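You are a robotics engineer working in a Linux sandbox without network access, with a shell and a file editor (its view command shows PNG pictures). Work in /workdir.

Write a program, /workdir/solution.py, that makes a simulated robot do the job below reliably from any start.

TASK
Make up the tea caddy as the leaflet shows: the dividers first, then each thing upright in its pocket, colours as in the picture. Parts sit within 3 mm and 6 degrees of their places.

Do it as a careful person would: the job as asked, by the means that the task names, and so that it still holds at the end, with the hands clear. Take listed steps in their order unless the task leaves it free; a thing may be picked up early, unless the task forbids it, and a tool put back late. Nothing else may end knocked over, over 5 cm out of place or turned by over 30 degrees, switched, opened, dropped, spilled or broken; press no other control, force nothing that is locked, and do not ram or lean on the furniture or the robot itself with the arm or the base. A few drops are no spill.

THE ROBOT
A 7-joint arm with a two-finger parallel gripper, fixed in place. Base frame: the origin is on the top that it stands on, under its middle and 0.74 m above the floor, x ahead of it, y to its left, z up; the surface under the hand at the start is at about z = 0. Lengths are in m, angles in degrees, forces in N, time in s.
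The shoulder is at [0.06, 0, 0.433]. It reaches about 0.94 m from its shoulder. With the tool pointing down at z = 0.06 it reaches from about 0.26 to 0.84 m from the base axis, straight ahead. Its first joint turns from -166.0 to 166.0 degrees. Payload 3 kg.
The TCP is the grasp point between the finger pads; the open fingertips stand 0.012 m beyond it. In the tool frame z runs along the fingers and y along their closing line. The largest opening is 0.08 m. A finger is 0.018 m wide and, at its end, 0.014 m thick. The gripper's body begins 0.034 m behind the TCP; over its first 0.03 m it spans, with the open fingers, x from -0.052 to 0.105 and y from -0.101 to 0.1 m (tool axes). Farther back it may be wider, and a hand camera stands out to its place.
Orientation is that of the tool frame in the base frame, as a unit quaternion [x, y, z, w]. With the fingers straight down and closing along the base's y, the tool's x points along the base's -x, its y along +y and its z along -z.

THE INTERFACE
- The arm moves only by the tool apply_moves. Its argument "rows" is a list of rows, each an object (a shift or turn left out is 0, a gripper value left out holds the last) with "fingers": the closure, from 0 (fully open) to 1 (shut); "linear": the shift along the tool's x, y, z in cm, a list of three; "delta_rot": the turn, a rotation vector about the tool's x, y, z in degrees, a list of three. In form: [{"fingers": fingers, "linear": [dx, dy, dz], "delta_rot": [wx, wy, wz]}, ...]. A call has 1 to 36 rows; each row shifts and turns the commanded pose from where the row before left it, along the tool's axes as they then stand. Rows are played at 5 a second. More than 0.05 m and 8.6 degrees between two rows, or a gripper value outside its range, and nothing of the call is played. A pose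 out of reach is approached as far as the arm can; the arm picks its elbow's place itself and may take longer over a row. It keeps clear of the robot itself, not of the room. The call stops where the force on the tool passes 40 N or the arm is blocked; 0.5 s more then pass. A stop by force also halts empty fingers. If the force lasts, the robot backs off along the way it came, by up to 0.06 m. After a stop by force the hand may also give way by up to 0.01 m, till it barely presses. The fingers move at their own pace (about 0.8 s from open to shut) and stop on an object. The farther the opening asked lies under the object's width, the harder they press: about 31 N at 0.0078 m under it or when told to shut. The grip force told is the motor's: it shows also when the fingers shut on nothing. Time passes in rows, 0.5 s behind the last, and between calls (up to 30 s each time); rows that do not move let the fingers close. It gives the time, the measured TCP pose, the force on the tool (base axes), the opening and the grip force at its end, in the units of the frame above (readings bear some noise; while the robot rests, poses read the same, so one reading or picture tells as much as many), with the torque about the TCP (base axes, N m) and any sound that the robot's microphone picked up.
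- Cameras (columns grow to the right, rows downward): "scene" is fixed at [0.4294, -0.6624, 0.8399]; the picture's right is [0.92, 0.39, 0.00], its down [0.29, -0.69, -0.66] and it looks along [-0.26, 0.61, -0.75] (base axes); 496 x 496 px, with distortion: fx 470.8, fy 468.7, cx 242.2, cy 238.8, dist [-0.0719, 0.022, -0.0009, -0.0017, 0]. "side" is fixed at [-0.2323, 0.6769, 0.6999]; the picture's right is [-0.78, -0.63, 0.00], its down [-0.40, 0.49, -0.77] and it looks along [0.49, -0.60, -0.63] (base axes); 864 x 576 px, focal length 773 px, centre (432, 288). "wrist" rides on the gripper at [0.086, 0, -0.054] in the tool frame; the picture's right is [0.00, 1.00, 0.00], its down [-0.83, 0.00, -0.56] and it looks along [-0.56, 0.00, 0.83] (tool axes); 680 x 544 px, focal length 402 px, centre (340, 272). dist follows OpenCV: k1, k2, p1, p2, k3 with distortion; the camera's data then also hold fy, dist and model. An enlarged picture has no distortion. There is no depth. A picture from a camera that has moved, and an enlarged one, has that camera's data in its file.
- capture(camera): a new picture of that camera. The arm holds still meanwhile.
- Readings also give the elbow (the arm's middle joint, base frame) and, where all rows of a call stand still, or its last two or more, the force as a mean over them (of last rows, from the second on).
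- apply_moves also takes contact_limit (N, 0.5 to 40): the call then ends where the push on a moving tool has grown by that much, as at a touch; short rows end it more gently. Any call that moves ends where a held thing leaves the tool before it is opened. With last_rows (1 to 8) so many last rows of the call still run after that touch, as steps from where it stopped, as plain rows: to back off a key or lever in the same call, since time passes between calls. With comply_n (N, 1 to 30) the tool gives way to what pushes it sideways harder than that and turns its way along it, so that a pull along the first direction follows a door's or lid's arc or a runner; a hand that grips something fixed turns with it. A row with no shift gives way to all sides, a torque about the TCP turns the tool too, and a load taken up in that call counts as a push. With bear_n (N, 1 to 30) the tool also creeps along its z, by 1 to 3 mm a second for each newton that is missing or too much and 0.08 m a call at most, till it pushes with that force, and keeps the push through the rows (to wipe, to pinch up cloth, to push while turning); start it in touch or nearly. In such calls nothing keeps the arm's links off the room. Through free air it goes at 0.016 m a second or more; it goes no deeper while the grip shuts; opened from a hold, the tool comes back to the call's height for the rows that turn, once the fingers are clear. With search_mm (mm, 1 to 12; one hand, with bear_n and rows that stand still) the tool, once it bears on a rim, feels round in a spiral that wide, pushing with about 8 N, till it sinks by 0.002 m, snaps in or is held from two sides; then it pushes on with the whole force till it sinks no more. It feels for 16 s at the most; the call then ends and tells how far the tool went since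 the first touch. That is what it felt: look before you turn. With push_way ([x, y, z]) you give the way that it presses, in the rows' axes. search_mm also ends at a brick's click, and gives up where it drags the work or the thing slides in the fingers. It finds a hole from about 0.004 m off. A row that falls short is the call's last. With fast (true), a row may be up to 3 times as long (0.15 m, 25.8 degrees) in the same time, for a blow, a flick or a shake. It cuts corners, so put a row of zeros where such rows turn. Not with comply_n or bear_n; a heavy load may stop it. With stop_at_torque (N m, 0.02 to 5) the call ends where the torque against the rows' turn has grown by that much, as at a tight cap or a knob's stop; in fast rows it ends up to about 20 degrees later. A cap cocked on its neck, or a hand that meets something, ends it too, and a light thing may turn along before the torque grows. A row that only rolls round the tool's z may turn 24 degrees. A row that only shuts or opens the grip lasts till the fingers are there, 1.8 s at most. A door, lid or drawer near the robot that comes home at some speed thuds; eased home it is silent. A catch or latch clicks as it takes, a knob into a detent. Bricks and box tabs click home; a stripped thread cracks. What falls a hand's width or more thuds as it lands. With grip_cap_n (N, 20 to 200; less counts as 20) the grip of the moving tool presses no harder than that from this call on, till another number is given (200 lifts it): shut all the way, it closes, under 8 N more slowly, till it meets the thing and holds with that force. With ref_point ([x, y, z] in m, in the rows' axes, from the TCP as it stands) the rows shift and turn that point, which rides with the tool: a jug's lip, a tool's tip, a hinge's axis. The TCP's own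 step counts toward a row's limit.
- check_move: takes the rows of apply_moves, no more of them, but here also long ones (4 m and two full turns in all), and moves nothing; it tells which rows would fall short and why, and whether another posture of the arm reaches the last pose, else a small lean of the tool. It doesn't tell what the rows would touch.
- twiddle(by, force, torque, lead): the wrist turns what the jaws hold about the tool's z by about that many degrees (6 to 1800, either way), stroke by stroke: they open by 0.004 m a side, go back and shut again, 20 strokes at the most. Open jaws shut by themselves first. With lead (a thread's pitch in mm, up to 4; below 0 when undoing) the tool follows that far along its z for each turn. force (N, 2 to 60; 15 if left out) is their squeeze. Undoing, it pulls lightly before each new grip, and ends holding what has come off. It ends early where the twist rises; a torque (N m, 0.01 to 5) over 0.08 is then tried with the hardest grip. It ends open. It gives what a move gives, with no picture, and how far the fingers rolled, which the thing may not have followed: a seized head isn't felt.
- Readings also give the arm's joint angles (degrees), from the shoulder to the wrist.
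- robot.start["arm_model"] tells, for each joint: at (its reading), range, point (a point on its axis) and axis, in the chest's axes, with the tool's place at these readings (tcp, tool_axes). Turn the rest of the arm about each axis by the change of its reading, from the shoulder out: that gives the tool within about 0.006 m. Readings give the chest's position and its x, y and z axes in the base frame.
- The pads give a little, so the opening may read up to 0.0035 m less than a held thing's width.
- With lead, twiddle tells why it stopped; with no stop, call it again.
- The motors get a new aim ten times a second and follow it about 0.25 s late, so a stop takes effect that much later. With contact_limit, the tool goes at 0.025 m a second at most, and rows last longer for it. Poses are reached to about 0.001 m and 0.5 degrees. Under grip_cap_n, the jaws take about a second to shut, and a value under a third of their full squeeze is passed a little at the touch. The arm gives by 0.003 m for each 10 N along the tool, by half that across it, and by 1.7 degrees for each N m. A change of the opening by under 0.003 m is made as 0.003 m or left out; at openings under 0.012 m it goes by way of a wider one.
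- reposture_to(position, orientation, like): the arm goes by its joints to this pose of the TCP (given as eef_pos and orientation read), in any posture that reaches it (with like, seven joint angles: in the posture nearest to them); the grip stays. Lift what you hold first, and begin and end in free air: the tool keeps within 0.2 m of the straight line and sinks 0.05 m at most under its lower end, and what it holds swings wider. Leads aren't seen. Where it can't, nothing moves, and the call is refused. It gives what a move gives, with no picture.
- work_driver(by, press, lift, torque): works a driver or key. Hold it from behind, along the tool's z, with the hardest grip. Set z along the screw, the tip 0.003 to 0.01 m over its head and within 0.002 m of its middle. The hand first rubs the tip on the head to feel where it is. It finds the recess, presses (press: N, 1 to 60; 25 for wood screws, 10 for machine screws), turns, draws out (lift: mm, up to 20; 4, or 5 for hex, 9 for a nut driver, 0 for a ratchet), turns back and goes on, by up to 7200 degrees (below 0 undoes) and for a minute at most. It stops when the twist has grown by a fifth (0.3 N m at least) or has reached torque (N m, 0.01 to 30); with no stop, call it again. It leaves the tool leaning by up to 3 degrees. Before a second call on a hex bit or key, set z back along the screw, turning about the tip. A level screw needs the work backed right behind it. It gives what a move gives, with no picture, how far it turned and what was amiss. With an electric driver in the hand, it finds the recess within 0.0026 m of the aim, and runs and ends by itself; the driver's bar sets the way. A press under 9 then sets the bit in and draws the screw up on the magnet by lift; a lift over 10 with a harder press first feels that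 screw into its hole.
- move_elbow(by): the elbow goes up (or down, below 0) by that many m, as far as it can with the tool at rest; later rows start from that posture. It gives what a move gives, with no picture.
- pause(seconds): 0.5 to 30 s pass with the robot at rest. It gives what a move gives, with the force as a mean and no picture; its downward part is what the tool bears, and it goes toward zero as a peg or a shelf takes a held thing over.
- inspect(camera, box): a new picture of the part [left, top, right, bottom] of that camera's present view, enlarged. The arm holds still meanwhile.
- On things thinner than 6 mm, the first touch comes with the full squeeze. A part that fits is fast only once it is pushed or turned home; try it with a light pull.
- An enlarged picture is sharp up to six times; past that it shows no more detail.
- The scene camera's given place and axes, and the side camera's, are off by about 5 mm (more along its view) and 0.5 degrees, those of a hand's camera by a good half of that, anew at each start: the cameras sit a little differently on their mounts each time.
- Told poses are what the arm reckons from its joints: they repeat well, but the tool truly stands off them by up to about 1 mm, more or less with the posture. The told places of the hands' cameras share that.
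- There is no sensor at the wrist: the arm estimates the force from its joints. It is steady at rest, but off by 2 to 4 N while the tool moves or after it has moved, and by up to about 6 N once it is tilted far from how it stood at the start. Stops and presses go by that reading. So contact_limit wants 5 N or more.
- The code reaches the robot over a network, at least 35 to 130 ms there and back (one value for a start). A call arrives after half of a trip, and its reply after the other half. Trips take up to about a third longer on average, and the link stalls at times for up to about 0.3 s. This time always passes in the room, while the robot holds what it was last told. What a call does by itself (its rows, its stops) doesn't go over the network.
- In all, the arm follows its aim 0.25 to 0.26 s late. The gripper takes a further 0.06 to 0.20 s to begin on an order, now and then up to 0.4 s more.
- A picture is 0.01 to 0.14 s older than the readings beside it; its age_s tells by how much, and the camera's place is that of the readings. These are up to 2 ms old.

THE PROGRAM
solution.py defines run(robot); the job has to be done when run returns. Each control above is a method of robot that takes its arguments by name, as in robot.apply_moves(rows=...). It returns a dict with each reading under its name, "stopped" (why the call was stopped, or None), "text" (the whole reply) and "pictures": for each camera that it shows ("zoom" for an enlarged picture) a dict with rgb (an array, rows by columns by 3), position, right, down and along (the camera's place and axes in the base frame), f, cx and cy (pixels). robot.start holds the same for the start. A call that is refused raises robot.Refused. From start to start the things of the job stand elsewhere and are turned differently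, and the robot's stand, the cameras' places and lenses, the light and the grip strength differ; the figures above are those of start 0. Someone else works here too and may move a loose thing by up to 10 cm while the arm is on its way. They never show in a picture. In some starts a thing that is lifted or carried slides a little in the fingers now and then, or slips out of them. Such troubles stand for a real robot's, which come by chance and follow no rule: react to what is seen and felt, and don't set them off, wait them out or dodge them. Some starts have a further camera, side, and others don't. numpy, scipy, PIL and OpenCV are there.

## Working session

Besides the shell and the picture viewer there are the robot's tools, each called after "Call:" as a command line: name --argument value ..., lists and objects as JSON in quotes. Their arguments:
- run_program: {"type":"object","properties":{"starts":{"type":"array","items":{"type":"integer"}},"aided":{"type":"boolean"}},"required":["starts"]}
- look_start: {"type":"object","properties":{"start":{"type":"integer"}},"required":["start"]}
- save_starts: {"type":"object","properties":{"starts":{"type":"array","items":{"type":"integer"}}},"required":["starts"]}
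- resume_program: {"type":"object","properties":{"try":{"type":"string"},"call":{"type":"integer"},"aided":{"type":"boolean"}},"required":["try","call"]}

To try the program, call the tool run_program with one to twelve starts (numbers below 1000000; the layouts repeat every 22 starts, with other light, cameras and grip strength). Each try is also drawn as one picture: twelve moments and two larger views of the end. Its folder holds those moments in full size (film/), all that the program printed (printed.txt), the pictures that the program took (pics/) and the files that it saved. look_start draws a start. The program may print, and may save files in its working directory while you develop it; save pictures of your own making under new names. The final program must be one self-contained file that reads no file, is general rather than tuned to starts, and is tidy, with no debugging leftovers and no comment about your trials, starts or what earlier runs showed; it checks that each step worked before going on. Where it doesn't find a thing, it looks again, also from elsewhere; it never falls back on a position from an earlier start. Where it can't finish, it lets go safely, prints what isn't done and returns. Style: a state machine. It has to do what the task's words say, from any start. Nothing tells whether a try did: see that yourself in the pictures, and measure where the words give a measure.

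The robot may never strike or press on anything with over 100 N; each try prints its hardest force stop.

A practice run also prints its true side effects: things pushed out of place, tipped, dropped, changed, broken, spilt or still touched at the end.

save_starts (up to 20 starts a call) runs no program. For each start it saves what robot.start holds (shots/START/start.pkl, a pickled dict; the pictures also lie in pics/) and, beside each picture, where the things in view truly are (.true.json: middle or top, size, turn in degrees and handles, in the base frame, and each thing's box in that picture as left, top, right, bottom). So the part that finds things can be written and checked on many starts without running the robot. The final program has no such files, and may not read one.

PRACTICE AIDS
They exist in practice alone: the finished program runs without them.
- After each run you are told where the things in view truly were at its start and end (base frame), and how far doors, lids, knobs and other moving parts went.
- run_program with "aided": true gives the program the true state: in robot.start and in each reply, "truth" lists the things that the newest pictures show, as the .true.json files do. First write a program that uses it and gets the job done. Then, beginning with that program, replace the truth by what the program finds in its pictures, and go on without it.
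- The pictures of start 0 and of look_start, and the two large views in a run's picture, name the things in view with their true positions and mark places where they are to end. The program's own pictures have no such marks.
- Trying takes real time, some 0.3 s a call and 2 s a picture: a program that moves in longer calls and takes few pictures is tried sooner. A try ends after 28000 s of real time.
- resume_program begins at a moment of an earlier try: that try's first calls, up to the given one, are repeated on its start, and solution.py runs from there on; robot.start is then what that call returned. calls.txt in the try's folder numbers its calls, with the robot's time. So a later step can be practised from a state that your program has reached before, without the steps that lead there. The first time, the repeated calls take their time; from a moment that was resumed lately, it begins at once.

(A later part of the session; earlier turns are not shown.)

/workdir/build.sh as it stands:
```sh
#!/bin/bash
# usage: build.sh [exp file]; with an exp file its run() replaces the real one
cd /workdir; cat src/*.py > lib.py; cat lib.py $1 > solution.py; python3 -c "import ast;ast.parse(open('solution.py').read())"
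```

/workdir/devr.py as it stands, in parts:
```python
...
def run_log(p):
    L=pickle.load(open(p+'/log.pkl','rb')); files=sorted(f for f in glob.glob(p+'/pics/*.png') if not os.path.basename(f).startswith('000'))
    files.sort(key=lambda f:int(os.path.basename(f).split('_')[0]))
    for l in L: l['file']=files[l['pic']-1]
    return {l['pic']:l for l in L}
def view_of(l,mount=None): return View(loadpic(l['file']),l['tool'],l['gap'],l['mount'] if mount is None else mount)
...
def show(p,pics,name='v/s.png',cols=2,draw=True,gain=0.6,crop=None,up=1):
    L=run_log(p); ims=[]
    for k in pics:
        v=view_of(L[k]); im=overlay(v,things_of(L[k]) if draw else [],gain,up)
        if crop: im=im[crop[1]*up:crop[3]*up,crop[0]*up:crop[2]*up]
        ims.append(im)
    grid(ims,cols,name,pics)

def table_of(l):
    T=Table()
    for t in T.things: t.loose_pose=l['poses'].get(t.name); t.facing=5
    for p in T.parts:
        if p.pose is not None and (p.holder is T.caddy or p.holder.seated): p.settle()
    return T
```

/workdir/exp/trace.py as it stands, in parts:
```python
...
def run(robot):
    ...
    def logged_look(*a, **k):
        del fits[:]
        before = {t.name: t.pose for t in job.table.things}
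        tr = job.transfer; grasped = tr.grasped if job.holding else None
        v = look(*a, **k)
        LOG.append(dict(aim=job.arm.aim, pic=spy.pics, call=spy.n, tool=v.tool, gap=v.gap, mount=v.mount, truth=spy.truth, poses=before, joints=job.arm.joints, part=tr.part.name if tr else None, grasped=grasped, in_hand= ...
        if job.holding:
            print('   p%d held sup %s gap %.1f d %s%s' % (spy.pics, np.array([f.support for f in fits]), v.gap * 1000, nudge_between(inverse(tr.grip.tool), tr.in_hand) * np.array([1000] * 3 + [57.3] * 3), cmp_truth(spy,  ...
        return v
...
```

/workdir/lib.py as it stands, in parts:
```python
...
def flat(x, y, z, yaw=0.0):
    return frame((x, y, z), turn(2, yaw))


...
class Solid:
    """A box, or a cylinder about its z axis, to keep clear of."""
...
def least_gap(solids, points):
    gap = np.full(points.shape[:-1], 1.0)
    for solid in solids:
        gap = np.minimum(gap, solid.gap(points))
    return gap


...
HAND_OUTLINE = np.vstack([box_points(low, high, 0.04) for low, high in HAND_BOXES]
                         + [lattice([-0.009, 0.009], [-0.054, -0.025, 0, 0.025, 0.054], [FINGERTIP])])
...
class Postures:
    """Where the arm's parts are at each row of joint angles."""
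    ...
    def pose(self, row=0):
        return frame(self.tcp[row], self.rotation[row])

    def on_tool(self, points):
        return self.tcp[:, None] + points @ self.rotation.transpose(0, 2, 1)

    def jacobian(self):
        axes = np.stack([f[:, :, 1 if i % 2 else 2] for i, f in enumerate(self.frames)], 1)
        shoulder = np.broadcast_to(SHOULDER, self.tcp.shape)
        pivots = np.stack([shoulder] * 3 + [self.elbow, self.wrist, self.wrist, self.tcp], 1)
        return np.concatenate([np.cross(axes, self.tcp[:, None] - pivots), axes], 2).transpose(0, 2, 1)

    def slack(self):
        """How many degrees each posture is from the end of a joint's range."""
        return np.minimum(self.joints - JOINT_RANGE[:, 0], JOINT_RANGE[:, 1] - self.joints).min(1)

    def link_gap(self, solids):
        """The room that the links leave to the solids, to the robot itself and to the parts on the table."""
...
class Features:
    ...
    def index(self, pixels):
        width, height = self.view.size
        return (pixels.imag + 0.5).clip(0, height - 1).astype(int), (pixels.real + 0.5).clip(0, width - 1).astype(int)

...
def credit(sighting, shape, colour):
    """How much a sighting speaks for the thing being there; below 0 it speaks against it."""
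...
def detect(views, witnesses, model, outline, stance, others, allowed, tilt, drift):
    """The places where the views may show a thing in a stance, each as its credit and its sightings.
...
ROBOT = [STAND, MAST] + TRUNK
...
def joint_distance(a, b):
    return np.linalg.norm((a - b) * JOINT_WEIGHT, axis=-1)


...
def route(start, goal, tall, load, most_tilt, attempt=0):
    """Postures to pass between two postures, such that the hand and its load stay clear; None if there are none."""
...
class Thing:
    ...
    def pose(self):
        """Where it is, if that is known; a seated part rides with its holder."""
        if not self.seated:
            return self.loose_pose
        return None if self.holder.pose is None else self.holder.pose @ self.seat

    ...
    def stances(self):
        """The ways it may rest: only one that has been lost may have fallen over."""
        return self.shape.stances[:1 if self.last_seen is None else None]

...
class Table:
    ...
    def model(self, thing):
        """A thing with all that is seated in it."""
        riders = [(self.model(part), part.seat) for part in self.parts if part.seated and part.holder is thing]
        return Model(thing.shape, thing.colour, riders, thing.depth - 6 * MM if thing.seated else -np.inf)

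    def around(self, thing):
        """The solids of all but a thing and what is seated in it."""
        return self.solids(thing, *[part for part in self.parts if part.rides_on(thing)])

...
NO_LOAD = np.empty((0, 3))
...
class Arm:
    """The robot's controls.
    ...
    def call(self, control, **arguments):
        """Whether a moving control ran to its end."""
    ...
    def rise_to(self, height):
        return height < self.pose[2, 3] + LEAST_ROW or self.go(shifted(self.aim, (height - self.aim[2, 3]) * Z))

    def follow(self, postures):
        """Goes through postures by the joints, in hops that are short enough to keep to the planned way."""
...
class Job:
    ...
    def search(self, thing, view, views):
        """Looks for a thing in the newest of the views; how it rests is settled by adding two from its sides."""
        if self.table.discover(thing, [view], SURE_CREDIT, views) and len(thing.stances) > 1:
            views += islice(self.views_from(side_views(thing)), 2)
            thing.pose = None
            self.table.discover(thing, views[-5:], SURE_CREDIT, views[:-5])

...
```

```bash
cd /workdir && python3 - <<'EOF'
from devr import *
import lib
for run,fp in (('runs/032_start126',None),('runs/032_start138',None)):
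    L=run_log(run); ks=sorted(L)
    first=[k for k in ks if L[k]['poses'].get('gold pod') is not None][0]
    l=L[first]; T=table_of(l); views=[view_of(L[k],l['mount']) for k in ks if k<=7]
    g=[p for p in T.parts if p.name=='gold pod'][0]; print(run, first, g.pose[:3,3], [t['centre'] for t in l['truth'] if 'gold' in t['name']])
    others=T.around(g)
    def allowed(spots):
        reach=np.hypot(*spots.T); return (reach>0.12)&(reach<0.9)&(least_gap(others,np.c_[spots,np.full(len(spots),0.008)])>0.004)
    for c,ss in sorted(detect(views,[],T.model(g),*g.stances[0],others,allowed,0.2,2),key=lambda e:-e[0])[:5]:
        print('  %.2f'%c, (ss[0].pose[:3,3]*1000).round(), [(views.index(s.view),round(s.support,2),round(s.length*1000),round(credit(s,g.shape,g.colour),2)) for s in ss], 'gap %.1f'%(1000*least_gap(others,ss[0].pose[:3,3]+0.008*Z)))
EOF
grep -n "REFUSED\|no way to\|^CARRY" runs/032_start131/printed.txt | cut -c1-210 | head -50
```

```text
runs/032_start126 8 [ 0.36 -0.28  0.  ] [[0.112, -0.355, 0.016]]
  0.59 [ 357. -280.    2.] [(2, np.float64(0.63), 29, np.float64(0.21)), (5, np.float64(0.83), 34, np.float64(0.44)), (6, np.float64(0.78), 36, np.float64(0.41))] gap 6.7
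  0.34 [ 363. -282.    2.] [(6, np.float64(0.81), 36, np.float64(0.43)), (5, np.float64(0.85), 34, np.float64(0.45))] gap 8.4
  0.09 [ 115. -353.    2.] [(1, np.float64(0.79), 94, np.float64(0.44))] gap 60.9
  -0.01 [ 378. -281.    2.] [(2, np.float64(0.93), 29, np.float64(0.44))] gap 8.2
runs/032_start138 8 [ 0.37 -0.49  0.  ] [[0.19, -0.655, 0.02]]
  0.50 [ 189. -657.    3.] [(0, np.float64(0.85), 94, np.float64(0.5))] gap 35.1
  0.21 [ 368. -488.    4.] [(4, np.float64(0.6), 26, np.float64(0.17)), (1, np.float64(0.43), 42, np.float64(0.03)), (6, np.float64(0.63), 31, np.float64(0.23))] gap 12.0
  -0.14 [ 391. -484.    2.] [(6, np.float64(0.63), 35, np.float64(0.26))] gap 8.0
  -0.45 [148. 182.   2.] [(1, np.float64(0.38), 98, np.float64(0.03))] gap 39.2
  -1.31 [ 314. -111.    2.] [(3, np.float64(0.6), 44, np.float64(0.05))] gap 9.9
33:CARRY long divider #83 t=126 cpu=25 
56:CARRY left divider #116 t=168 cpu=27 
57:   #117 reposture_to REFUSED it found no way there; nothing moved [ -18.6   40.4   32.7  122.6  -44.8   29.5 -176.8] -> [ -27.73   19.84   -0.53  139.09 -119.42   -3.64  -59.16]
58:   #118 reposture_to REFUSED it found no way there; nothing moved [ -18.6   40.4   32.7  122.6  -44.8   29.5 -176.8] -> [ -27.15   18.41   -4.56  142.73 -113.83   -6.14  -78.67]
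79:CARRY right divider #146 t=203 cpu=30 
80:   #148 reposture_to REFUSED it found no way there; nothing moved [  -4.7   30.     2.7  122.2  -90.1    0.2 -106.6] -> [  -0.26   26.87  -17.63  142.47 -145.6   -14.64 -185.  ]
81:   #149 reposture_to REFUSED it found no way there; nothing moved [  -4.7   30.     2.7  122.2  -90.1    0.2 -106.6] -> [  -2.52   26.85  -13.87  141.4  -152.59  -14.38 -177.  ]
82:   #150 reposture_to REFUSED it found no way there; nothing moved [  -4.7   30.     2.7  122.2  -90.1    0.2 -106.6] -> [  -2.67   24.39   -5.02  134.57 -113.72   -5.4  -148.86]
83:   #153 reposture_to REFUSED it found no way there; nothing moved [ -6.8  24.2   8.6 151.9  27.8 -13.6 -87.7] -> [-10.75  20.08  19.   161.96  97.26 -13.73 -71.16]
84:   #154 reposture_to REFUSED it found no way there; nothing moved [ -6.8  24.2   8.6 151.9  27.8 -13.6 -87.7] -> [-22.46  26.15  18.02 144.02 107.86 -18.14 -90.65]
85:   #157 reposture_to REFUSED it found no way there; nothing moved [  -4.5   25.8   -5.5  145.6  -80.7  -16.2 -143. ] -> [  -0.26   26.87  -17.63  142.47 -145.6   -14.64 -185.  ]
86:right divider: no way to its place
87:CARRY right divider #157 t=218 cpu=31 
103:CARRY right divider #183 t=251 cpu=32 
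124:CARRY pod block #211 t=287 cpu=34 
145:CARRY purple pod #238 t=324 cpu=40 
166:CARRY gold pod #265 t=359 cpu=43 
187:CARRY teal pod #292 t=391 cpu=45 
208:CARRY red carton #319 t=424 cpu=47 
228:CARRY yellow carton #346 t=457 cpu=49 
229:   #347 reposture_to REFUSED it found no way there; nothing moved [  31.3   43.1  -58.3  159.4   69.3   14.7 -136.6] -> [  22.14   29.42  -34.96  150.3   120.98  -16.58 -186.4 ]
249:CARRY blue carton #375 t=493 cpu=51 
270:CARRY green carton #403 t=528 cpu=53 
271:   #404 reposture_to REFUSED it found no way there; nothing moved [-39.6  24.8 -39.5 144.5  45.5  22.1  15.3] -> [-34.7   12.52  -1.53 149.19 101.58 -10.72   4.19]
272:   #405 reposture_to REFUSED it found no way there; nothing moved [-39.6  24.8 -39.5 144.5  45.5  22.1  15.3] -> [-22.1    9.66  -0.09 150.66 106.39 -11.92  -2.51]
273:   #407 reposture_to REFUSED it found no way there; nothing moved [-41.7  13.6 -28.8 141.8  77.2   3.4   5.9] -> [-21.2   19.5   28.44 147.91 148.05 -17.24  -9.  ]
274:   #408 reposture_to REFUSED it found no way there; nothing moved [-41.7  13.6 -28.8 141.8  77.2   3.4   5.9] -> [-41.64  15.11  11.87 147.61 114.41 -10.46  15.59]
275:   #409 reposture_to REFUSED it found no way there; nothing moved [-41.7  13.6 -28.8 141.8  77.2   3.4   5.9] -> [-29.97  17.76  12.12 144.44 127.94 -15.35  -1.19]
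276:   #410 reposture_to REFUSED it found no way there; nothing moved [-41.7  13.6 -28.8 141.8  77.2   3.4   5.9] -> [ -26.41   14.21   17.76  148.63  128.75  -11.09 -135.02]
277:   #411 reposture_to REFUSED it found no way there; nothing moved [-41.7  13.6 -28.8 141.8  77.2   3.4   5.9] -> [-35.68  12.42  11.68 148.5  112.83 -13.04 -84.87]
278:   #412 reposture_to REFUSED it found no way there; nothing moved [-41.7  13.6 -28.8 141.8  77.2   3.4   5.9] -> [-34.38  12.4   -0.33 148.02 107.53  -5.29 -85.92]
279:   #413 reposture_to REFUSED it found no way there; nothing moved [-41.7  13.6 -28.8 141.8  77.2   3.4   5.9] -> [ -32.45   15.09    2.37  144.56  130.28  -10.97 -105.62]
280:   #414 reposture_to REFUSED it found no way there; nothing moved [-41.7  13.6 -28.8 141.8  77.2   3.4   5.9] -> [ -32.97   18.47   15.51  144.58  125.06  -16.24 -131.33]
281:   #417 reposture_to REFUSED it found no way there; nothing moved [-13.2   7.8 -57.9 156.5 -43.9 -11.2  63.1] -> [  24.02   20.68  -35.12  148.75 -140.54  -18.86   87.  ]
282:green carton: no way to its place
283:CARRY green carton #417 t=537 cpu=55 
299:CARRY green carton #444 t=570 cpu=57 
327:CARRY sugar pot #486 t=624 cpu=61 
328:sugar pot: no way to its place
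329:CARRY sugar pot #486 t=624 cpu=61 
361:CARRY sugar pot #542 t=691 cpu=67 
381:CARRY lid #569 t=728 cpu=73 
402:CARRY left cup #596 t=762 cpu=79 
423:CARRY right cup #622 t=796 cpu=85 
```

```bash
cd /workdir && python3 - <<'EOF'
from devr import *
show('runs/032_start131',[156,171,174,216],cols=2,gain=1.0)
EOF
```

```text
(no output)
```

View /workdir/v/s.png

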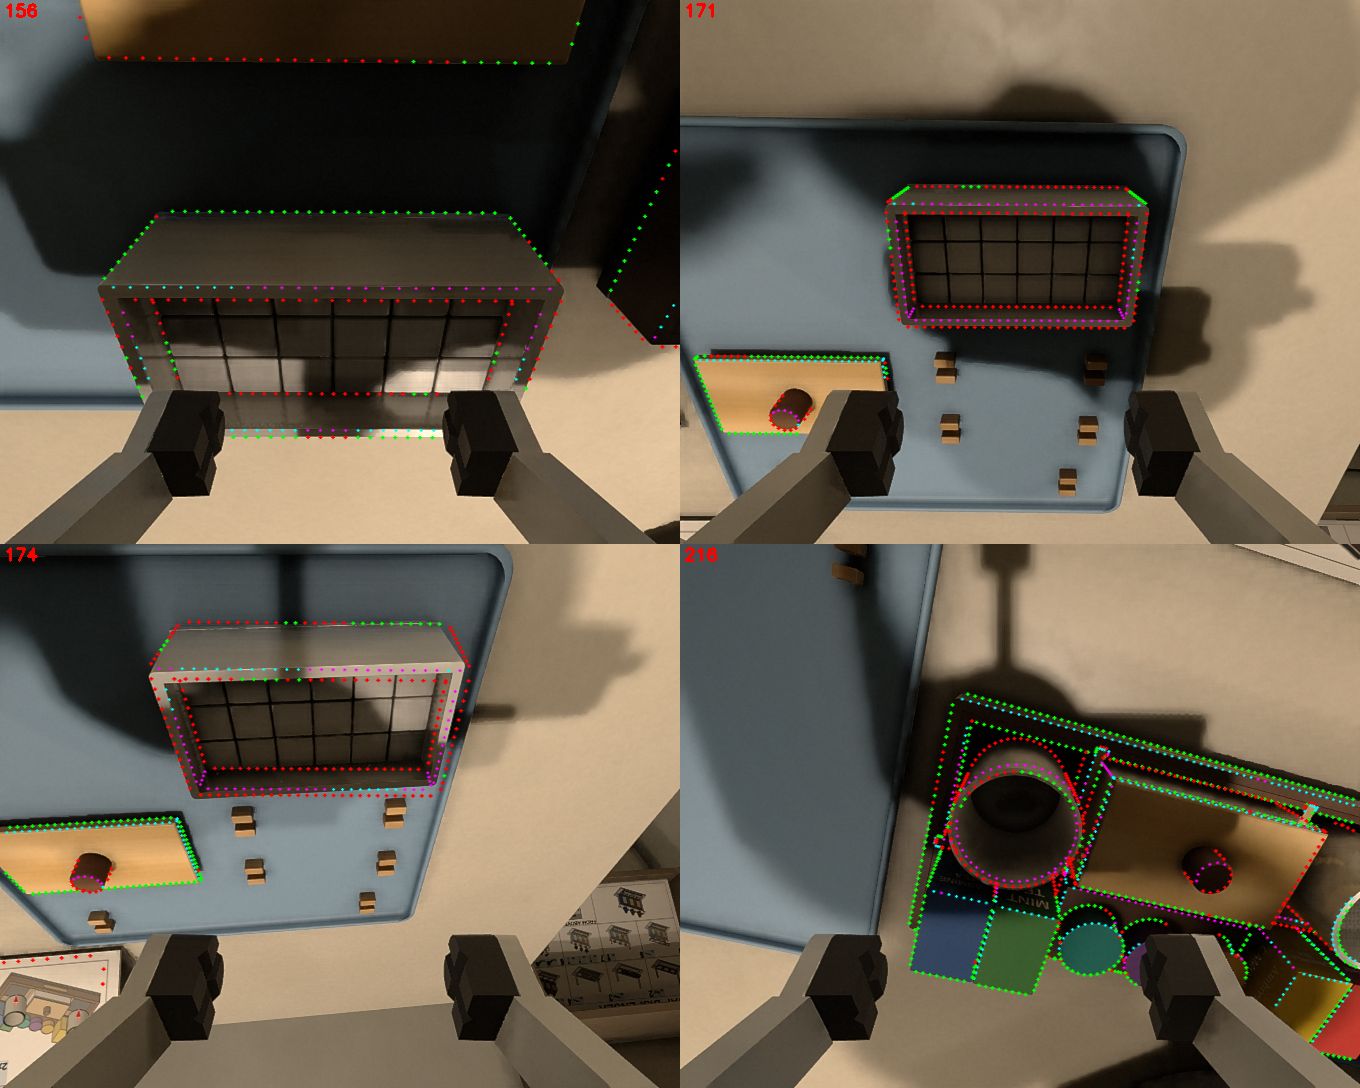

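```bash
cd /workdir; cat src/30_vision.py | sed -n 1,200p; grep -n reposture runs/032_start131/calls.txt | sed -n 30,33p | cut -c1-400
```

```text
# ------------------------------------------------------------ edge fitting

MOUNT = frame(CAMERA_AT, turn(1, -34.2) @ turn(2, 90))
PADS = frame(FINGERTIP / 2 * Z)
CHROMA_GAIN = 2.0
FAINT_EDGE = 0.08
SURPRISE = 0.005
FEWEST_POINTS = 8


def finger_solids(gap, margin=0.0):
    """The fingers in the tool frame: each has a straight tip and a slanting shank."""
    solids = []
    for side in (-1, 1):
        solids.append(Solid(frame((0, side * (gap + FINGER_THICKNESS) / 2, 0.003)),
                            np.array([0.009, 0.007, 0.009]) + margin))
        solids.append(Solid(frame((0, side * (gap / 2 + 0.0135), -0.021), turn(0, side * 23)),
                            np.array([0.0105, 0.0075, 0.019]) + margin))
    return solids


def vivid(rgb):
    return CHROMA_GAIN * rgb - (CHROMA_GAIN - 1) * rgb.mean(-1, keepdims=True)


def hidden(eye, points, solids):
    """Which points have one of the solids between them and the eye."""
    blocked = np.zeros(len(points), bool)
    if not len(points):
        return blocked
    axis = unit(points.mean(0) - eye)
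    cone = np.arccos(np.clip((unit(points - eye) @ axis).min(), -1, 1))
    middles = np.array([solid.pose[:3, 3] for solid in solids]) - eye
    sizes = np.linalg.norm([solid.half for solid in solids], axis=1) / np.linalg.norm(middles, axis=1)
    near = np.arccos(np.clip(unit(middles) @ axis, -1, 1)) < cone + np.where(sizes < 1, np.arcsin(sizes.clip(0, 1)), 4)
    for solid in compress(solids, near):
        back = inverse(solid.pose)
        start = moved(back, eye)
        ray = moved(back, points) - start
        ray[np.abs(ray) < 1e-9] = 1e-9
        half = np.maximum(np.asarray(solid.half) - 0.8 * MM, 0.2 * MM)
        low, high = (-half - start) / ray, (half - start) / ray
        enter, leave = np.minimum(low, high).max(1), np.maximum(low, high).min(1)
        if solid.round:
            square = (ray[:, :2] ** 2).sum(1)
            middle = -(ray[:, :2] @ start[:2]) / square
            reach = np.sqrt(np.maximum(middle ** 2 - (start[:2] @ start[:2] - half[0] ** 2) / square, 0))
            enter, leave = np.maximum(enter, middle - reach), np.minimum(leave, middle + reach)
        blocked |= (enter < leave) & (enter < 1) & (leave > 0)
    return blocked


class View:
    """A picture of the hand camera, with the tool pose that it was taken from."""

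    def __init__(self, picture, tool, gap, mount):
        self.image = np.ascontiguousarray(picture["rgb"]).astype(np.float32)
        self.focal = picture["f"]
        self.centre = np.array([picture["cx"], picture["cy"]]) - 0.5
        self.size = np.array(self.image.shape[1::-1])
        self.tool, self.gap, self.mount = tool, gap, mount
        self.load = []

    @property
    def camera(self):
        return self.tool @ self.mount

    @cached_property
    def features(self):
        return Features(self)

    def project(self, points):
        """Pixels and depths."""
        local = moved(inverse(self.camera), points)
        depth = np.maximum(local[..., 2], 1e-3)
        return self.focal * local[..., :2] / depth[..., None] + self.centre, depth

    def sample(self, pixels):
        return cv2.remap(self.image, pixels.astype(np.float32), None, cv2.INTER_LINEAR, None, cv2.BORDER_REPLICATE)

    def sees(self, points, solids=(), margin=1.5 * MM):
        pixels, depth = self.project(points)
        seen = ((pixels > 3) & (pixels < self.size - 4)).all(1) & (depth > 0.02)
        fingers = placed(self.tool, finger_solids(self.gap, margin))
        seen[seen] = ~hidden(self.camera[:3, 3], points[seen], fingers + self.load + list(solids))
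        return seen


class Trace:
    """The picture across each edge point of a model that a view should show, and where it has edges.

    An edge is worth more if it is clear and has the thing's colour on its inner side only.
    """

    STEP = 0.5

    def __init__(self, view, model, pose, others, reach):
        camera = view.camera
        edges = model.edges_from(moved(inverse(pose), camera[:3, 3]))
        points = moved(pose, edges["point"])
        plane = np.cross(unit(points - camera[:3, 3]), edges["tangent"] @ pose[:3, :3].T)
        seen = view.sees(points, placed(pose, model.solids) + list(others)) & (np.linalg.norm(plane, axis=1) > 0.3)
        self.edges, self.points, self.count = edges[seen], points[seen], seen.sum()
        if self.count < FEWEST_POINTS:
            return
        outward = self.edges["normals"].sum(1) @ pose[:3, :3].T
        plane = plane[seen] * np.where((plane[seen] * outward).sum(1, keepdims=True) < 0, -1, 1)
        self.pixels, depth = view.project(self.points)
        across = plane @ camera[:3, :2]
        self.scale = view.focal / depth
        self.slope = plane / np.linalg.norm(across, axis=1, keepdims=True) * self.scale[:, None]
        self.weights = self.edges["length"] * self.edges["trust"]
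        self.error = np.hypot(0.7, (0.25 * MM + np.where(self.edges["outline"], 0, 0.5 * self.edges["bevel"])) * self.scale)
        self.read(view, Colour(*self.edges["colour"].T[..., None]), unit(across), reach)

    def read(self, view, colour, across, reach):
        """Finds the maxima of the contrast along the lines across the edge points, going outward."""
        millimetre = np.median(self.scale) * MM / self.STEP
        strip = 3 + int(0.8 * millimetre)
        span = int(np.clip(reach / MM * millimetre, 6, 240))
        offsets = np.arange(-span - strip - 2, span + strip + 3) * self.STEP
        line = self.pixels[:, None] + offsets[:, None] * across[:, None]
        along = (across[:, ::-1] * (1, -1) * (0.35 * self.edges["length"] * self.scale)[:, None])[:, None]
        profile = sum(view.sample(line + share * along) for share in np.linspace(-1, 1, 7)) / 7
        profile = ndimage.gaussian_filter1d(profile, 1.0, axis=1)
        step = np.linalg.norm(np.gradient(vivid(profile), axis=1), axis=2) * 2
        alike = ndimage.uniform_filter1d(colour.matches(cv2.cvtColor(profile, cv2.COLOR_RGB2HSV)) * 1.0, strip, axis=1)
        inner, outer = (np.roll(alike, side * (2 + strip // 2), axis=1) for side in (1, -1))
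        outline = self.edges["outline"][:, None]
        fitting = 0.2 + 0.8 * np.where(outline, inner, np.maximum(inner, outer))
        merit = step * fitting * (1 - 0.6 * outer * outline)
        rank = merit / np.maximum(ndimage.maximum_filter1d(merit, 11 + 2 * int(millimetre), axis=1), 1e-6)
        light = ndimage.uniform_filter1d(profile.mean(2), 9, axis=1)
        contrast = np.maximum(step - np.quantile(step, 0.3), 0) / (light + 14)
        left, right = np.roll(step, 1, axis=1), np.roll(step, -1, axis=1)
        top = (step >= left) & (step > right)
        fraction = np.where(top, 0.5 * (left - right) / np.minimum(left - 2 * step + right, -1e-6), 0)
        inside = np.abs(offsets) <= span * self.STEP
        self.places = (offsets + self.STEP * fraction)[:, inside]
        self.worth = (top * fitting * rank ** 1.5 * contrast ** 2 / (contrast ** 2 + FAINT_EDGE ** 2))[:, inside]

    def lever(self, pivot):
        """How the edge points move across their edges when they are shifted, or turned about a pivot."""
        return np.hstack([self.slope, np.cross(self.points - pivot, self.slope)])

    def match(self, shifts, width):
        """For each edge point shifted so, the place of the picture's edge that suits it best and how well it does."""
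        merit = self.worth * np.exp(-0.5 * ((self.places - shifts[:, None]) / (width * self.error)[:, None]) ** 2)
        best = np.arange(self.count), merit.argmax(1)
        return self.places[best], merit[best]

    def shares(self, lever):
        """Weights for the edge points under which the few that alone fix a way of moving count too."""
        lever = lever / self.error[:, None]
        normal = (lever.T * self.weights) @ lever
        leverage = self.weights * (lever * np.linalg.solve(normal + 0.01 * np.eye(6), lever.T).T).sum(1)
        return (self.weights / self.weights.sum() + leverage / leverage.sum()) / 2


def nudged(pose, six):
    """A pose shifted, and turned about its own origin, in the base axes."""
    return frame(pose[:3, 3] + six[:3], Rotation.from_rotvec(six[3:]).as_matrix() @ pose[:3, :3])


def nudge_between(start, end):
    return np.r_[end[:3, 3] - start[:3, 3], Rotation.from_matrix(end[:3, :3] @ start[:3, :3].T).as_rotvec()]


def between(start, end, share):
    return nudged(start, nudge_between(start, end) * share)


def doubt(shift, rise, tilt, spin):
    """The covariance of a nudge, from its spreads in mm and degrees."""
    return np.diag(np.r_[np.array([shift, shift, rise]) * MM, np.radians([tilt, tilt, spin])] ** 2)


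@dataclass
class Sighting:
    """A pose fitted to one picture, with the normal equations of a further nudge."""
    view: View
    pose: np.ndarray
    normal: np.ndarray
    moment: np.ndarray
    support: float
    length: float


def likely_nudges(trace, lever, root, shares):
    """Searches the three most doubtful ways that a shape may have moved for the best matches."""
    _, sizes, ways = np.linalg.svd(lever @ root * np.sqrt(shares)[:, None], full_matrices=False)
    steps = np.maximum(3.5 * sizes[:3], 1)
    steps = np.ceil(steps * min(1, np.cbrt(3e5 / trace.count / steps.prod()))).astype(int)
    axes = [np.linspace(-2.8, 2.8, 2 * count + 1) for count in steps]
    grid = lattice(*axes)
    nudges = grid @ ways[:3] @ root.T
    blur = max(0.8, 1.3 * (sizes[:3] / steps).max(), np.median(trace.error) / 2) / trace.STEP
    evidence = np.minimum(ndimage.gaussian_filter1d(trace.worth, blur, axis=1) * blur * 2.5, 1).astype(np.float32)
    middle = evidence.shape[1] // 2
    index = np.clip((nudges @ lever.T / trace.STEP + middle + 0.5).astype(int), 0, 2 * middle)
105:105 153.9 s reposture_to
106:106 158.0 s reposture_to
117:117 171.9 s reposture_to
118:118 173.3 s reposture_to
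```

```bash
cd /workdir && cat src/10_kin.py; sed -n 95,142p src/00_head.py
```

```text
# -------------------------------------------------------------- kinematics

SHOULDER = np.array([0.06, 0.0, 0.433])
UPPER_ARM = np.array([0.0825, 0.0, 0.316])
FOREARM = np.array([-0.0825, 0.0, 0.384])
WRIST_TO_TCP = np.array([-0.088, 0.0, 0.207])
JOINT_RANGE = np.array([[-164, 164], [-99, 99], [-164, 164], [6, 174],
                        [-164, 164], [-33, 179], [-209, 119]], float)
CAMERA_AT = np.array([0.086, 0.0, -0.054])
CAMERA_LEAN = 34.0
FINGERTIP = 0.012
FINGER_WIDTH = 0.018
FINGER_THICKNESS = 0.014
WIDEST = 0.08
LOWEST_WRIST = 0.125

HAND_BOXES = [((-0.034, -0.101, -0.105), (0.034, 0.101, -0.034)),
              ((-0.052, -0.05, -0.105), (-0.034, 0.05, -0.034)),
              ((0.06, -0.026, -0.09), (0.108, 0.026, -0.034))]
FLANGE = Solid(frame(-0.155 * Z), (0.047, 0.047, 0.045), round=True)
HAND_BODY = np.vstack([box_points(low, high, 0.014) for low, high in HAND_BOXES] + [surface_points([FLANGE], 0.025)])
HAND_OUTLINE = np.vstack([box_points(low, high, 0.04) for low, high in HAND_BOXES]
                         + [lattice([-0.009, 0.009], [-0.054, -0.025, 0, 0.025, 0.054], [FINGERTIP])])
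STAND = Solid(flat(-0.02, 0.043, 0.075), (0.172, 0.175, 0.027))
TRUNK = [Solid(flat(0.02, 0.0, 0.17), (0.115, 0.095, 0.07)),
         Solid(flat(0.06, 0.0, 0.3), (0.075, 0.075, 0.2), round=True),
         Solid(flat(0.06, 0.0, 0.433), (0.125, 0.125, 0.065), round=True)]
MAST = Solid(flat(-0.14, 0.16, 0.8), (0.045, 0.045, 0.7), round=True)


class Postures:
    """Where the arm's parts are at each row of joint angles."""

    def __init__(self, joints):
        q = self.joints = np.atleast_2d(np.asarray(joints, float))
        frames, rotation = [], np.eye(3)
        for index in range(7):
            rotation = rotation @ turn(1 if index % 2 else 2, q[:, index])
            frames.append(rotation)
        self.frames = frames
        self.elbow = SHOULDER + frames[2] @ UPPER_ARM
        self.wrist = self.elbow + frames[3] @ FOREARM
        self.tcp = self.wrist + frames[5] @ WRIST_TO_TCP
        self.rotation = frames[6]

    def pose(self, row=0):
        return frame(self.tcp[row], self.rotation[row])

    def on_tool(self, points):
        return self.tcp[:, None] + points @ self.rotation.transpose(0, 2, 1)

    def jacobian(self):
        axes = np.stack([f[:, :, 1 if i % 2 else 2] for i, f in enumerate(self.frames)], 1)
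        shoulder = np.broadcast_to(SHOULDER, self.tcp.shape)
        pivots = np.stack([shoulder] * 3 + [self.elbow, self.wrist, self.wrist, self.tcp], 1)
        return np.concatenate([np.cross(axes, self.tcp[:, None] - pivots), axes], 2).transpose(0, 2, 1)

    def slack(self):
        """How many degrees each posture is from the end of a joint's range."""
        return np.minimum(self.joints - JOINT_RANGE[:, 0], JOINT_RANGE[:, 1] - self.joints).min(1)

    def link_gap(self, solids):
        """The room that the links leave to the solids, to the robot itself and to the parts on the table."""
        forearm = self.elbow[:, None] + np.linspace(0, 1, 6)[:, None] * (self.wrist - self.elbow)[:, None]
        flange = self.on_tool(np.outer([-0.14, -0.19, -0.24], Z))
        links = np.concatenate([forearm, flange], 1)
        outer = least_gap(solids + [STAND, MAST], links).min(1) - 0.075
        inner = least_gap(TRUNK, links[:, 4:]).min(1) - 0.06
        return np.min([outer, inner, self.wrist[:, 2] - LOWEST_WRIST], 0)


def inverse_kinematics(pose, step=8.0):
    """Joint angles that reach a tool pose, for a grid of values of the last joint."""
    q7 = np.arange(JOINT_RANGE[6, 0], JOINT_RANGE[6, 1], step)
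    link6 = pose[:3, :3] @ turn(2, -q7)
    reach = pose[:3, 3] - link6 @ WRIST_TO_TCP - SHOULDER
    upper, fore = np.linalg.norm(UPPER_ARM), np.linalg.norm(FOREARM)
    bend = np.arctan2(UPPER_ARM[0], UPPER_ARM[2]) - np.arctan2(FOREARM[0], FOREARM[2])
    found = []
    with np.errstate(invalid="ignore"):
        q4 = np.degrees(np.arccos(((reach ** 2).sum(1) - upper ** 2 - fore ** 2) / (2 * upper * fore)) + bend)
        in4 = turn(1, -q4) @ UPPER_ARM + FOREARM
        in6 = np.einsum("nij,ni->nj", link6, reach)
        spread = np.arccos(in4[:, 2] / np.hypot(in6[:, 0], in6[:, 2]))
        for side in (1, -1):
            q6 = np.degrees(np.arctan2(-in6[:, 0], in6[:, 2]) + side * spread)
            in5 = np.einsum("nij,nj->ni", turn(1, q6), in6)
            q5 = np.degrees(np.arctan2(in4[:, 1], in4[:, 0]) - np.arctan2(in5[:, 1], in5[:, 0]))
            link3 = link6 @ turn(1, -q6) @ turn(2, -q5) @ turn(1, -q4)
            for way in (1, -1):
                q1 = np.degrees(np.arctan2(way * link3[:, 1, 2], way * link3[:, 0, 2]))
                q2 = np.degrees(way * np.arccos(link3[:, 2, 2]))
                q3 = np.degrees(np.arctan2(way * link3[:, 2, 1], -way * link3[:, 2, 0]))
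                found.append(np.stack([q1, q2, q3, q4, wrapped(q5), wrapped(q6), q7], 1))
        joints = np.vstack(found)
        return joints[((joints > JOINT_RANGE[:, 0]) & (joints < JOINT_RANGE[:, 1])).all(1)]


def followed(joints, goal, steps=6):
    """Where these postures end if the tool goes straight to a pose by least joint motion."""
    joints = np.array(joints, float)
    for left in list(range(steps, 0, -1)) + [1]:
        now = Postures(joints)
        spin = Rotation.from_matrix(goal[:3, :3] @ now.rotation.transpose(0, 2, 1)).as_rotvec()
        error = np.hstack([goal[:3, 3] - now.tcp, spin]) / left
        jacobian = now.jacobian()
        normal = jacobian @ jacobian.transpose(0, 2, 1) + 1e-5 * np.eye(6)
        joints += np.degrees(np.einsum("nij,ni->nj", jacobian, np.linalg.solve(normal, error[..., None])[..., 0]))
    return joints


def good_postures(poses, solids):
    """Postures for the first pose from which the others can be followed, each with its cost."""
    joints = inverse_kinematics(poses[0])
    cost, now = np.zeros(len(joints)), joints
    for index, pose in enumerate(poses):
        if not len(joints):
            break
        now = followed(now, pose) if index else now
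        arm = Postures(now)
        slack, gap = arm.slack(), arm.link_gap(solids)
        weakest = np.linalg.svd(arm.jacobian(), compute_uv=False)[:, -1]
        cost = np.maximum(cost, 12 * np.maximum(22 - slack, 0) + 3000 * np.maximum(0.04 - gap, 0)
                          + 3000 * np.maximum(0.05 - weakest, 0) + 600 * np.maximum(0.58 - arm.elbow[:, 2], 0))
        keep = (slack > 3) & (gap > 0.005) & (np.abs(arm.tcp - pose[:3, 3]).max(1) < 2 * MM)
        joints, now, cost = joints[keep], now[keep], cost[keep]
    return joints, cost


    return frame(position, turn(2, yaw) @ turn(1, 180 + lean))


@dataclass
class Solid:
    """A box, or a cylinder about its z axis, to keep clear of."""
    pose: np.ndarray
    half: tuple
    round: bool = False

    def gap(self, points):
        local = (points - self.pose[:3, 3]) @ self.pose[:3, :3]
        if self.round:
            over = np.stack([np.hypot(local[..., 0], local[..., 1]) - self.half[0],
                             np.abs(local[..., 2]) - self.half[2]], -1)
        else:
            over = np.abs(local) - self.half
        return np.linalg.norm(np.maximum(over, 0), axis=-1) + np.minimum(over.max(-1), 0)


def placed(pose, solids):
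    return [Solid(pose @ solid.pose, solid.half, solid.round) for solid in solids]


def least_gap(solids, points):
    gap = np.full(points.shape[:-1], 1.0)
    for solid in solids:
        gap = np.minimum(gap, solid.gap(points))
    return gap


def box_points(low, high, step):
    """Points all over the faces of a box."""
    axes = [np.linspace(a, b, max(2, int(np.ceil((b - a) / step)) + 1)) for a, b in zip(low, high)]
    points = lattice(*axes)
    return points[(np.isclose(points, low) | np.isclose(points, high)).any(1)]


def surface_points(solids, step):
    points = []
    for solid in solids:
        local = box_points(-np.array(solid.half), solid.half, step)
        if solid.round:
            local[:, :2] *= np.minimum(1, solid.half[0] / (np.hypot(local[:, 0], local[:, 1]) + 1e-9))[:, None]
        points.append(moved(solid.pose, local))
    return np.vstack(points)
```

```bash
cd /workdir && python3 - <<'EOF'
from devr import *
import re
np.set_printoptions(precision=0,suppress=True,linewidth=200)
R=[]; kinds={}
for f in glob.glob('runs/0[23]*/printed.txt'):
    if int(f[5:8])<26: continue
    for line in open(f):
        m=re.search(r'REFUSED (.*?) \[(.*?)\] -> \[(.*?)\]',line)
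        if m:
            kinds[m[1][:60]]=kinds.get(m[1][:60],0)+1
            a,b=np.array(m[2].split(),float),np.array(m[3].split(),float)
            if len(b)==7: R.append((a,b,f))
print(kinds,len(R))
rows=[]
for a,b,f in R:
    P=Postures(a+np.linspace(0,1,21)[:,None]*(b-a))
    line=P.tcp[0]+np.linspace(0,1,101)[:,None]*(P.tcp[-1]-P.tcp[0])
    dev=np.linalg.norm(P.tcp[:,None]-line,axis=2).min(1).max(); sink=min(P.tcp[0,2],P.tcp[-1,2])-P.tcp[:,2].min()
    hg=least_gap(ROBOT,P.on_tool(HAND_OUTLINE)).min(1)
    fore=P.elbow[:,None]+np.linspace(0,0.85,8)[:,None]*(P.wrist-P.elbow)[:,None]
    self_gap=np.linalg.norm(P.on_tool(HAND_OUTLINE)[:,:,None]-fore[:,None],axis=3).min((1,2))
    rows.append([dev*1e3,sink*1e3,hg.min()*1e3,hg[-1]*1e3,P.link_gap([]).min()*1e3,self_gap.min()*1e3,P.slack().min(),np.linalg.svd(P.jacobian(),compute_uv=False)[:,-1].min()*1e3,joint_distance(a,b),P.joints[:,3].max(),P.joints[:,5].min(),np.abs(b-a).max()])
rows=np.array(rows)
print('dev sink hand handend link self slack sv dist q4 q6 maxd'); print(np.percentile(rows,[0,10,25,50,75,90,100],axis=0))
rng=np.random.default_rng(0)
for i in rng.choice(len(R),22,replace=False): print(R[i][0],R[i][1],rows[i][:8])
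EOF
```

```text
{'it found no way there; nothing moved': 336} 336
dev sink hand handend link self slack sv dist q4 q6 maxd
[[  1.   0.   5.   5.  13. 102.   3.   1.   7. 133. -26.  15.]
 [ 10.   0.  61.  74.  44. 149.   9.   8.  37. 143. -18.  41.]
 [ 19.   0.  84.  88.  67. 154.  14.  14.  43. 149. -16.  51.]
 [ 32.   0. 103. 112.  85. 157.  18.  24.  50. 152. -12.  63.]
 [ 50.   0. 135. 167. 104. 159.  21.  38.  59. 157.  -8.  80.]
 [ 63.   1. 173. 221. 142. 161.  23.  67.  70. 165.  26. 111.]
 [152.  21. 249. 294. 200. 166.  31. 138.  82. 171.  69. 195.]]
[  50.   -7.  -76.  150. -105.    8.  -19.] [  32.   19.  -35.  150. -140.  -17.   39.] [ 39.   0.  89.  89.  86. 155.  16.  14.]
[-23.  10. -14. 145.  92.   8. -21.] [-50.  18.  35. 154. 139. -16. -65.] [ 24.   1.  49.  49.  67. 155.  17.  27.]
[-132.   31.   67.  154.  -72.   31.  -47.] [-149.   50.   82.  165.  -78.   49.   95.] [ 10.   4.  81.  86.  46. 142.   9.  90.]
[  5.  10.  28. 152. -90.  -7. -43.] [  40.   20.  -37.  151. -137.  -17. -137.] [ 22.   1.  83.  83.  85. 155.  16.   9.]
[ 39.  42.  22. 113. -29.  31.  -9.] [  31.   20.   -4.  137. -114.   -4.  -34.] [ 63.   0. 216. 216. 179. 162.  29.  38.]
[-44.  26.  30. 138. 146. -23. -74.] [ -1.  22. -23. 134.  78.  28. -32.] [ 42.  13. 133. 294. 147. 152.  10.  49.]
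[ -41.   20.  -26.  143. -126.  -12.  -57.] [-53.  20.  -8. 140. -64.  22.  19.] [ 24.   1. 176. 230. 141. 157.  21.  33.]
[-42.  14. -29. 142.  77.   3.   6.] [-21.  20.  28. 148. 148. -17.  -9.] [109.   1. 106. 106.  92. 156.  16.  26.]
[ 24.  39.  27. 121. -37.  28. -10.] [  37.   21.  -10.  135. -121.  -12.   57.] [ 46.   0. 168. 168. 186. 158.  21.  32.]
[  -8.  -13.  -71.  159. -111.   12.  -18.] [ -21.   13.  -30.  156. -150.  -13.  -41.] [ 37.   0.  61.  61.  45. 157.  14.  11.]
[ 44. -11. -91. 140. -98.  21.  -5.] [  26.   23.  -54.  151. -136.  -12.   15.] [ 65.   0.  84.  84.  85. 161.  21.  21.]
[ -35.  -14.   14.  159.  -87.    5. -166.] [  30.   19.  -32.  150. -143.  -17. -137.] [ 59.   0.  89.  89.  58. 155.  15.  11.]
[ 23.  23. -50. 153.  57.  21. -46.] [ -1.  10.  -2. 147. 117. -10. -50.] [ 28.   0. 152. 170. 106. 160.  21.  17.]
[ 26.  17.  20. 147.  57.   4. -38.] [  13.   26.   27.  151.  148.  -20. -145.] [ 56.   6.   5.   5.  69. 153.  13.  16.]
[ 10.  16.  27. 145. -83.  -3. -42.] [  24.   22.  -26.  151. -135.  -13.  -49.] [ 33.   0. 131. 131.  83. 157.  20.  20.]
[  2.  16. -17. 139.  94.  -3. -42.] [ -7.  20.  30. 147. 147. -18. -41.] [ 37.   1.  94.  94.  97. 154.  15.  24.]
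[  29.   -0.  -60.  149. -126.    2. -122.] [  13.   20.  -34.  149. -143.  -18. -145.] [ 14.   0.  95.  95.  91. 154.  16.  17.]
[ -19.   40.   33.  123.  -45.   30. -177.] [ -28.   20.   -1.  139. -119.   -4.  -59.] [ 59.   0. 245. 245. 170. 159.  29.  44.]
[ 34.  -5. -83. 141. -98.  16. -12.] [  26.   22.  -55.  153. -130.  -11.    7.] [ 51.   0.  83.  83.  84. 161.  21.  28.]
[ -35.   13.   -2.  152.  -93.   -4. -140.] [  -3.   17.  -33.  154. -142.  -15. -161.] [ 19.   1.  49.  49.  66. 155.  18.  17.]
[  -5.   30.    3.  122.  -90.    0. -107.] [  -3.   24.   -5.  135. -114.   -5. -149.] [  3.   0. 249. 249. 193. 160.  28.  39.]
[  60.  -29. -116.  151.  -63.   25. -168.] [ 22. -20. -92. 167. -60.  28.  -1.] [ 11.   0.  87.  93.  32. 151.   7.  47.]
```

```bash
cd /workdir && cat > exp/e20.py <<'EOF'

np.set_printoptions(precision=0, suppress=True, linewidth=200)
CASES = [([-4.7,30.,2.7,122.2,-90.1,0.2,-106.6],[-2.67,24.39,-5.02,134.57,-113.72,-5.4,-148.86]),
([-4.7,30.,2.7,122.2,-90.1,0.2,-106.6],[-0.26,26.87,-17.63,142.47,-145.6,-14.64,-185.]),
([-41.7,13.6,-28.8,141.8,77.2,3.4,5.9],[-41.64,15.11,11.87,147.61,114.41,-10.46,15.59]),
([-41.7,13.6,-28.8,141.8,77.2,3.4,5.9],[-32.45,15.09,2.37,144.56,130.28,-10.97,-105.62]),
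([-39.6,24.8,-39.5,144.5,45.5,22.1,15.3],[-34.7,12.52,-1.53,149.19,101.58,-10.72,4.19]),
([-18.6,40.4,32.7,122.6,-44.8,29.5,-176.8],[-27.73,19.84,-0.53,139.09,-119.42,-3.64,-59.16])]
def run(robot):
    arm = Arm(robot); arm.rise_to(0.3)
    def rep(q, like=True):
        P = Postures(q).pose()
        k = dict(like=list(map(float, q))) if like else {}
        ok = arm.call(robot.reposture_to, position=P[:3, 3].tolist(), orientation=Rotation.from_matrix(P[:3, :3]).as_quat().tolist(), **k)
        return ok
    tall = [Solid(flat(1.4, 0, 0.1), (1, 1, 0.17))]
    def goto(q):
        for attempt in range(6):
            vias = route(arm.joints, q, tall, NO_LOAD, 180, attempt)
            if vias is not None and arm.follow(vias + [q]): return True
        return False
    for a, b in CASES:
        a, b = np.array(a), np.array(b)
        print('CASE', a, b, 'tcp', Postures(a).tcp[0] * 1000, Postures(b).tcp[0] * 1000, 'at a', goto(a), arm.joints)
        print('  direct', [rep(b) for _ in range(2)], arm.joints)
        goto(a)
        for s in np.linspace(0, 1, 7)[1:]:
            q = a + s * (b - a); print('  hop %.2f' % s, rep(q), q, arm.joints - q)
        if joint_distance(arm.joints, b) > 10: print('  no like', rep(b, False), arm.joints)
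EOF
./build.sh exp/e20.py
```

```text
(no output)
```

Call:
run_program --starts '[131]'

```text
start 131: the program ran to its end; ended at 110 s after 72 calls; force stops 2, the hardest at 59 N; side effects: none; picture: runs/033_start131/film.png
truly, at the start (base frame, m): tea caddy middle [0.308, -0.085, 0.016], turned 45.0 degrees; long divider middle [0.598, 0.046, 0.015], turned -135.0 degrees; sugar pot lid middle [0.491, 0.053, 0.018], turned -135.0 degrees; short divider middle [0.608, 0.127, 0.015], turned -135.0 degrees; short divider middle [0.573, 0.163, 0.015], turned -135.0 degrees; purple coffee pod middle [-0.004, -0.288, 0.02], turned -55.0 degrees; gold coffee pod middle [0.036, -0.38, 0.02], turned 52.0 degrees; teal coffee pod middle [-0.051, -0.22, 0.016], turned 164.0 degrees; sugar pot middle [0.421, 0.124, 0.024], turned -135.0 degrees; pod block middle [0.514, 0.217, 0.021], turned -135.0 degrees; tea cup middle [0.157, -0.235, 0.035], turned 118.0 degrees; tea cup middle [0.086, -0.329, 0.035], turned -29.0 degrees; mint tea carton middle [0.084, -0.439, 0.036], turned -135.0 degrees; breakfast tea carton middle [0.129, -0.394, 0.036], turned -135.0 degrees; camomile tea carton middle [0.22, -0.303, 0.036], turned -135.0 degrees; jasmine tea carton middle [0.175, -0.349, 0.036], turned -135.0 degrees
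truly, at the end (base frame, m): tea caddy middle [0.308, -0.085, 0.016], turned 45.0 degrees; long divider middle [0.579, 0.063, 0.015], turned -138.0 degrees; sugar pot lid middle [0.475, 0.072, 0.018], turned -137.0 degrees; short divider middle [0.593, 0.143, 0.015], turned -138.0 degrees; short divider middle [0.56, 0.18, 0.015], turned -138.0 degrees; purple coffee pod middle [-0.004, -0.288, 0.02], turned -55.0 degrees; gold coffee pod middle [0.036, -0.38, 0.02], turned 52.0 degrees; teal coffee pod middle [-0.051, -0.22, 0.016], turned 164.0 degrees; sugar pot middle [0.407, 0.146, 0.024], turned -137.0 degrees; pod block middle [0.504, 0.236, 0.021], turned -138.0 degrees; tea cup middle [0.157, -0.235, 0.035], turned 118.0 degrees; tea cup middle [0.086, -0.329, 0.035], turned -29.0 degrees; mint tea carton middle [0.084, -0.439, 0.036], turned -135.0 degrees; breakfast tea carton middle [0.129, -0.394, 0.036], turned -135.0 degrees; camomile tea carton middle [0.22, -0.303, 0.036], turned -135.0 degrees; jasmine tea carton middle [0.175, -0.349, 0.036], turned -135.0 degrees
-1.  0.  2.]
  hop 0.83 True [-42.  15.   5. 147. 108.  -8.  14.] [ 3. -0. -3.  0. -2.  1.  2.]
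  hop 1.00 True [-42.  15.  12. 148. 114. -10.  16.] [ 1. -0. -1.  1. -2.  1.  2.]
CASE [-42.  14. -29. 142.  77.   3.   6.] [ -32.   15.    2.  145.  130.  -11. -106.] tcp [ 142. -501.  244.] [ 326. -262.  181.] at a True [-42.  14. -29. 142.  76.   4.   7.]
  direct [True, True] [ -34.   15.    4.  145.  126.  -11. -102.]
  hop 0.17 True [-40.  14. -24. 142.  86.   1. -13.] [-1. -0.  1. -0. -0. -0. -0.]
  hop 0.33 True [-39.  14. -18. 143.  95.  -1. -31.] [ 1. -0. -1.  0. -1.  0.  1.]
  hop 0.50 True [-37.  14. -13. 143. 104.  -4. -50.] [ 4.  0. -4.  1. -2.  1.  3.]
  hop 0.67 True [-36.  15.  -8. 144. 113.  -6. -68.] [-4.  0.  4. -0. -1. -1.  0.]
  hop 0.83 True [-34.  15.  -3. 144. 121.  -9. -87.] [-2.  0.  1. -0.  1. -0. -2.]
  hop 1.00 True [ -32.   15.    2.  145.  130.  -11. -106.] [ -4.  -1.   6.   3. -12.  -1.  14.]
  no like True [-36.  14.   8. 147. 118. -11. -92.]
CASE [-40.  25. -40. 144.  46.  22.  15.] [-35.  13.  -2. 149. 102. -11.   4.] tcp [  83. -439.  152.] [ 296. -326.  200.] at a True [-39.  25. -40. 144.  46.  22.  16.]
  direct [True, True] [-35.  12.  -1. 150.  97. -11.   8.]
  hop 0.17 True [-39.  23. -33. 145.  55.  17.  13.] [-1. -0.  1.  0. -1. -1.  1.]
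  hop 0.33 True [-38.  21. -27. 146.  64.  11.  12.] [-2. -0.  2.  0. -0. -1. -0.]
  hop 0.50 True [-37.  19. -21. 147.  74.   6.  10.] [-1. -0.  1.  0. -2. -0.  1.]
  hop 0.67 True [-36.  17. -14. 148.  83.   0.   8.] [ 0.  0. -0.  0. -1. -0.  1.]
  hop 0.83 True [-36.  15.  -8. 148.  92.  -5.   6.] [ 2.  0. -2. -0.  1.  0. -0.]
  hop 1.00 True [-35.  13.  -2. 149. 102. -11.   4.] [ 1. -0. -1.  1. -3.  0.  4.]
CASE [ -19.   40.   33.  123.  -45.   30. -177.] [ -28.   20.   -1.  139. -119.   -4.  -59.] tcp [579. 168. 116.] [ 476. -125.  168.] at a True [ -19.   40.   33.  122.  -45.   30. -176.]
  direct [True, True] [ -28.   20.   -1.  139. -118.   -4.  -61.]
  hop 0.17 True [ -20.   37.   27.  125.  -57.   24. -157.] [ 0. -0. -0.  0.  0. -0. -0.]
  hop 0.33 True [ -22.   34.   22.  128.  -70.   18. -138.] [ 1. -0. -1.  0.  0. -1. -0.]
  hop 0.50 True [ -23.   30.   16.  131.  -82.   13. -118.] [ 1. -0. -1.  0.  1. -1. -0.]
  hop 0.67 True [-25.  27.  11. 134. -95.   7. -98.] [ 1. -0. -1.  0. -0. -0.  0.]
  hop 0.83 True [ -26.   23.    5.  136. -107.    2.  -79.] [ 1.  0. -1. -0. -1. -0.  1.]
  hop 1.00 True [ -28.   20.   -1.  139. -119.   -4.  -59.] [-0. -0.  0.  0. -0.  0.  0.]
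```

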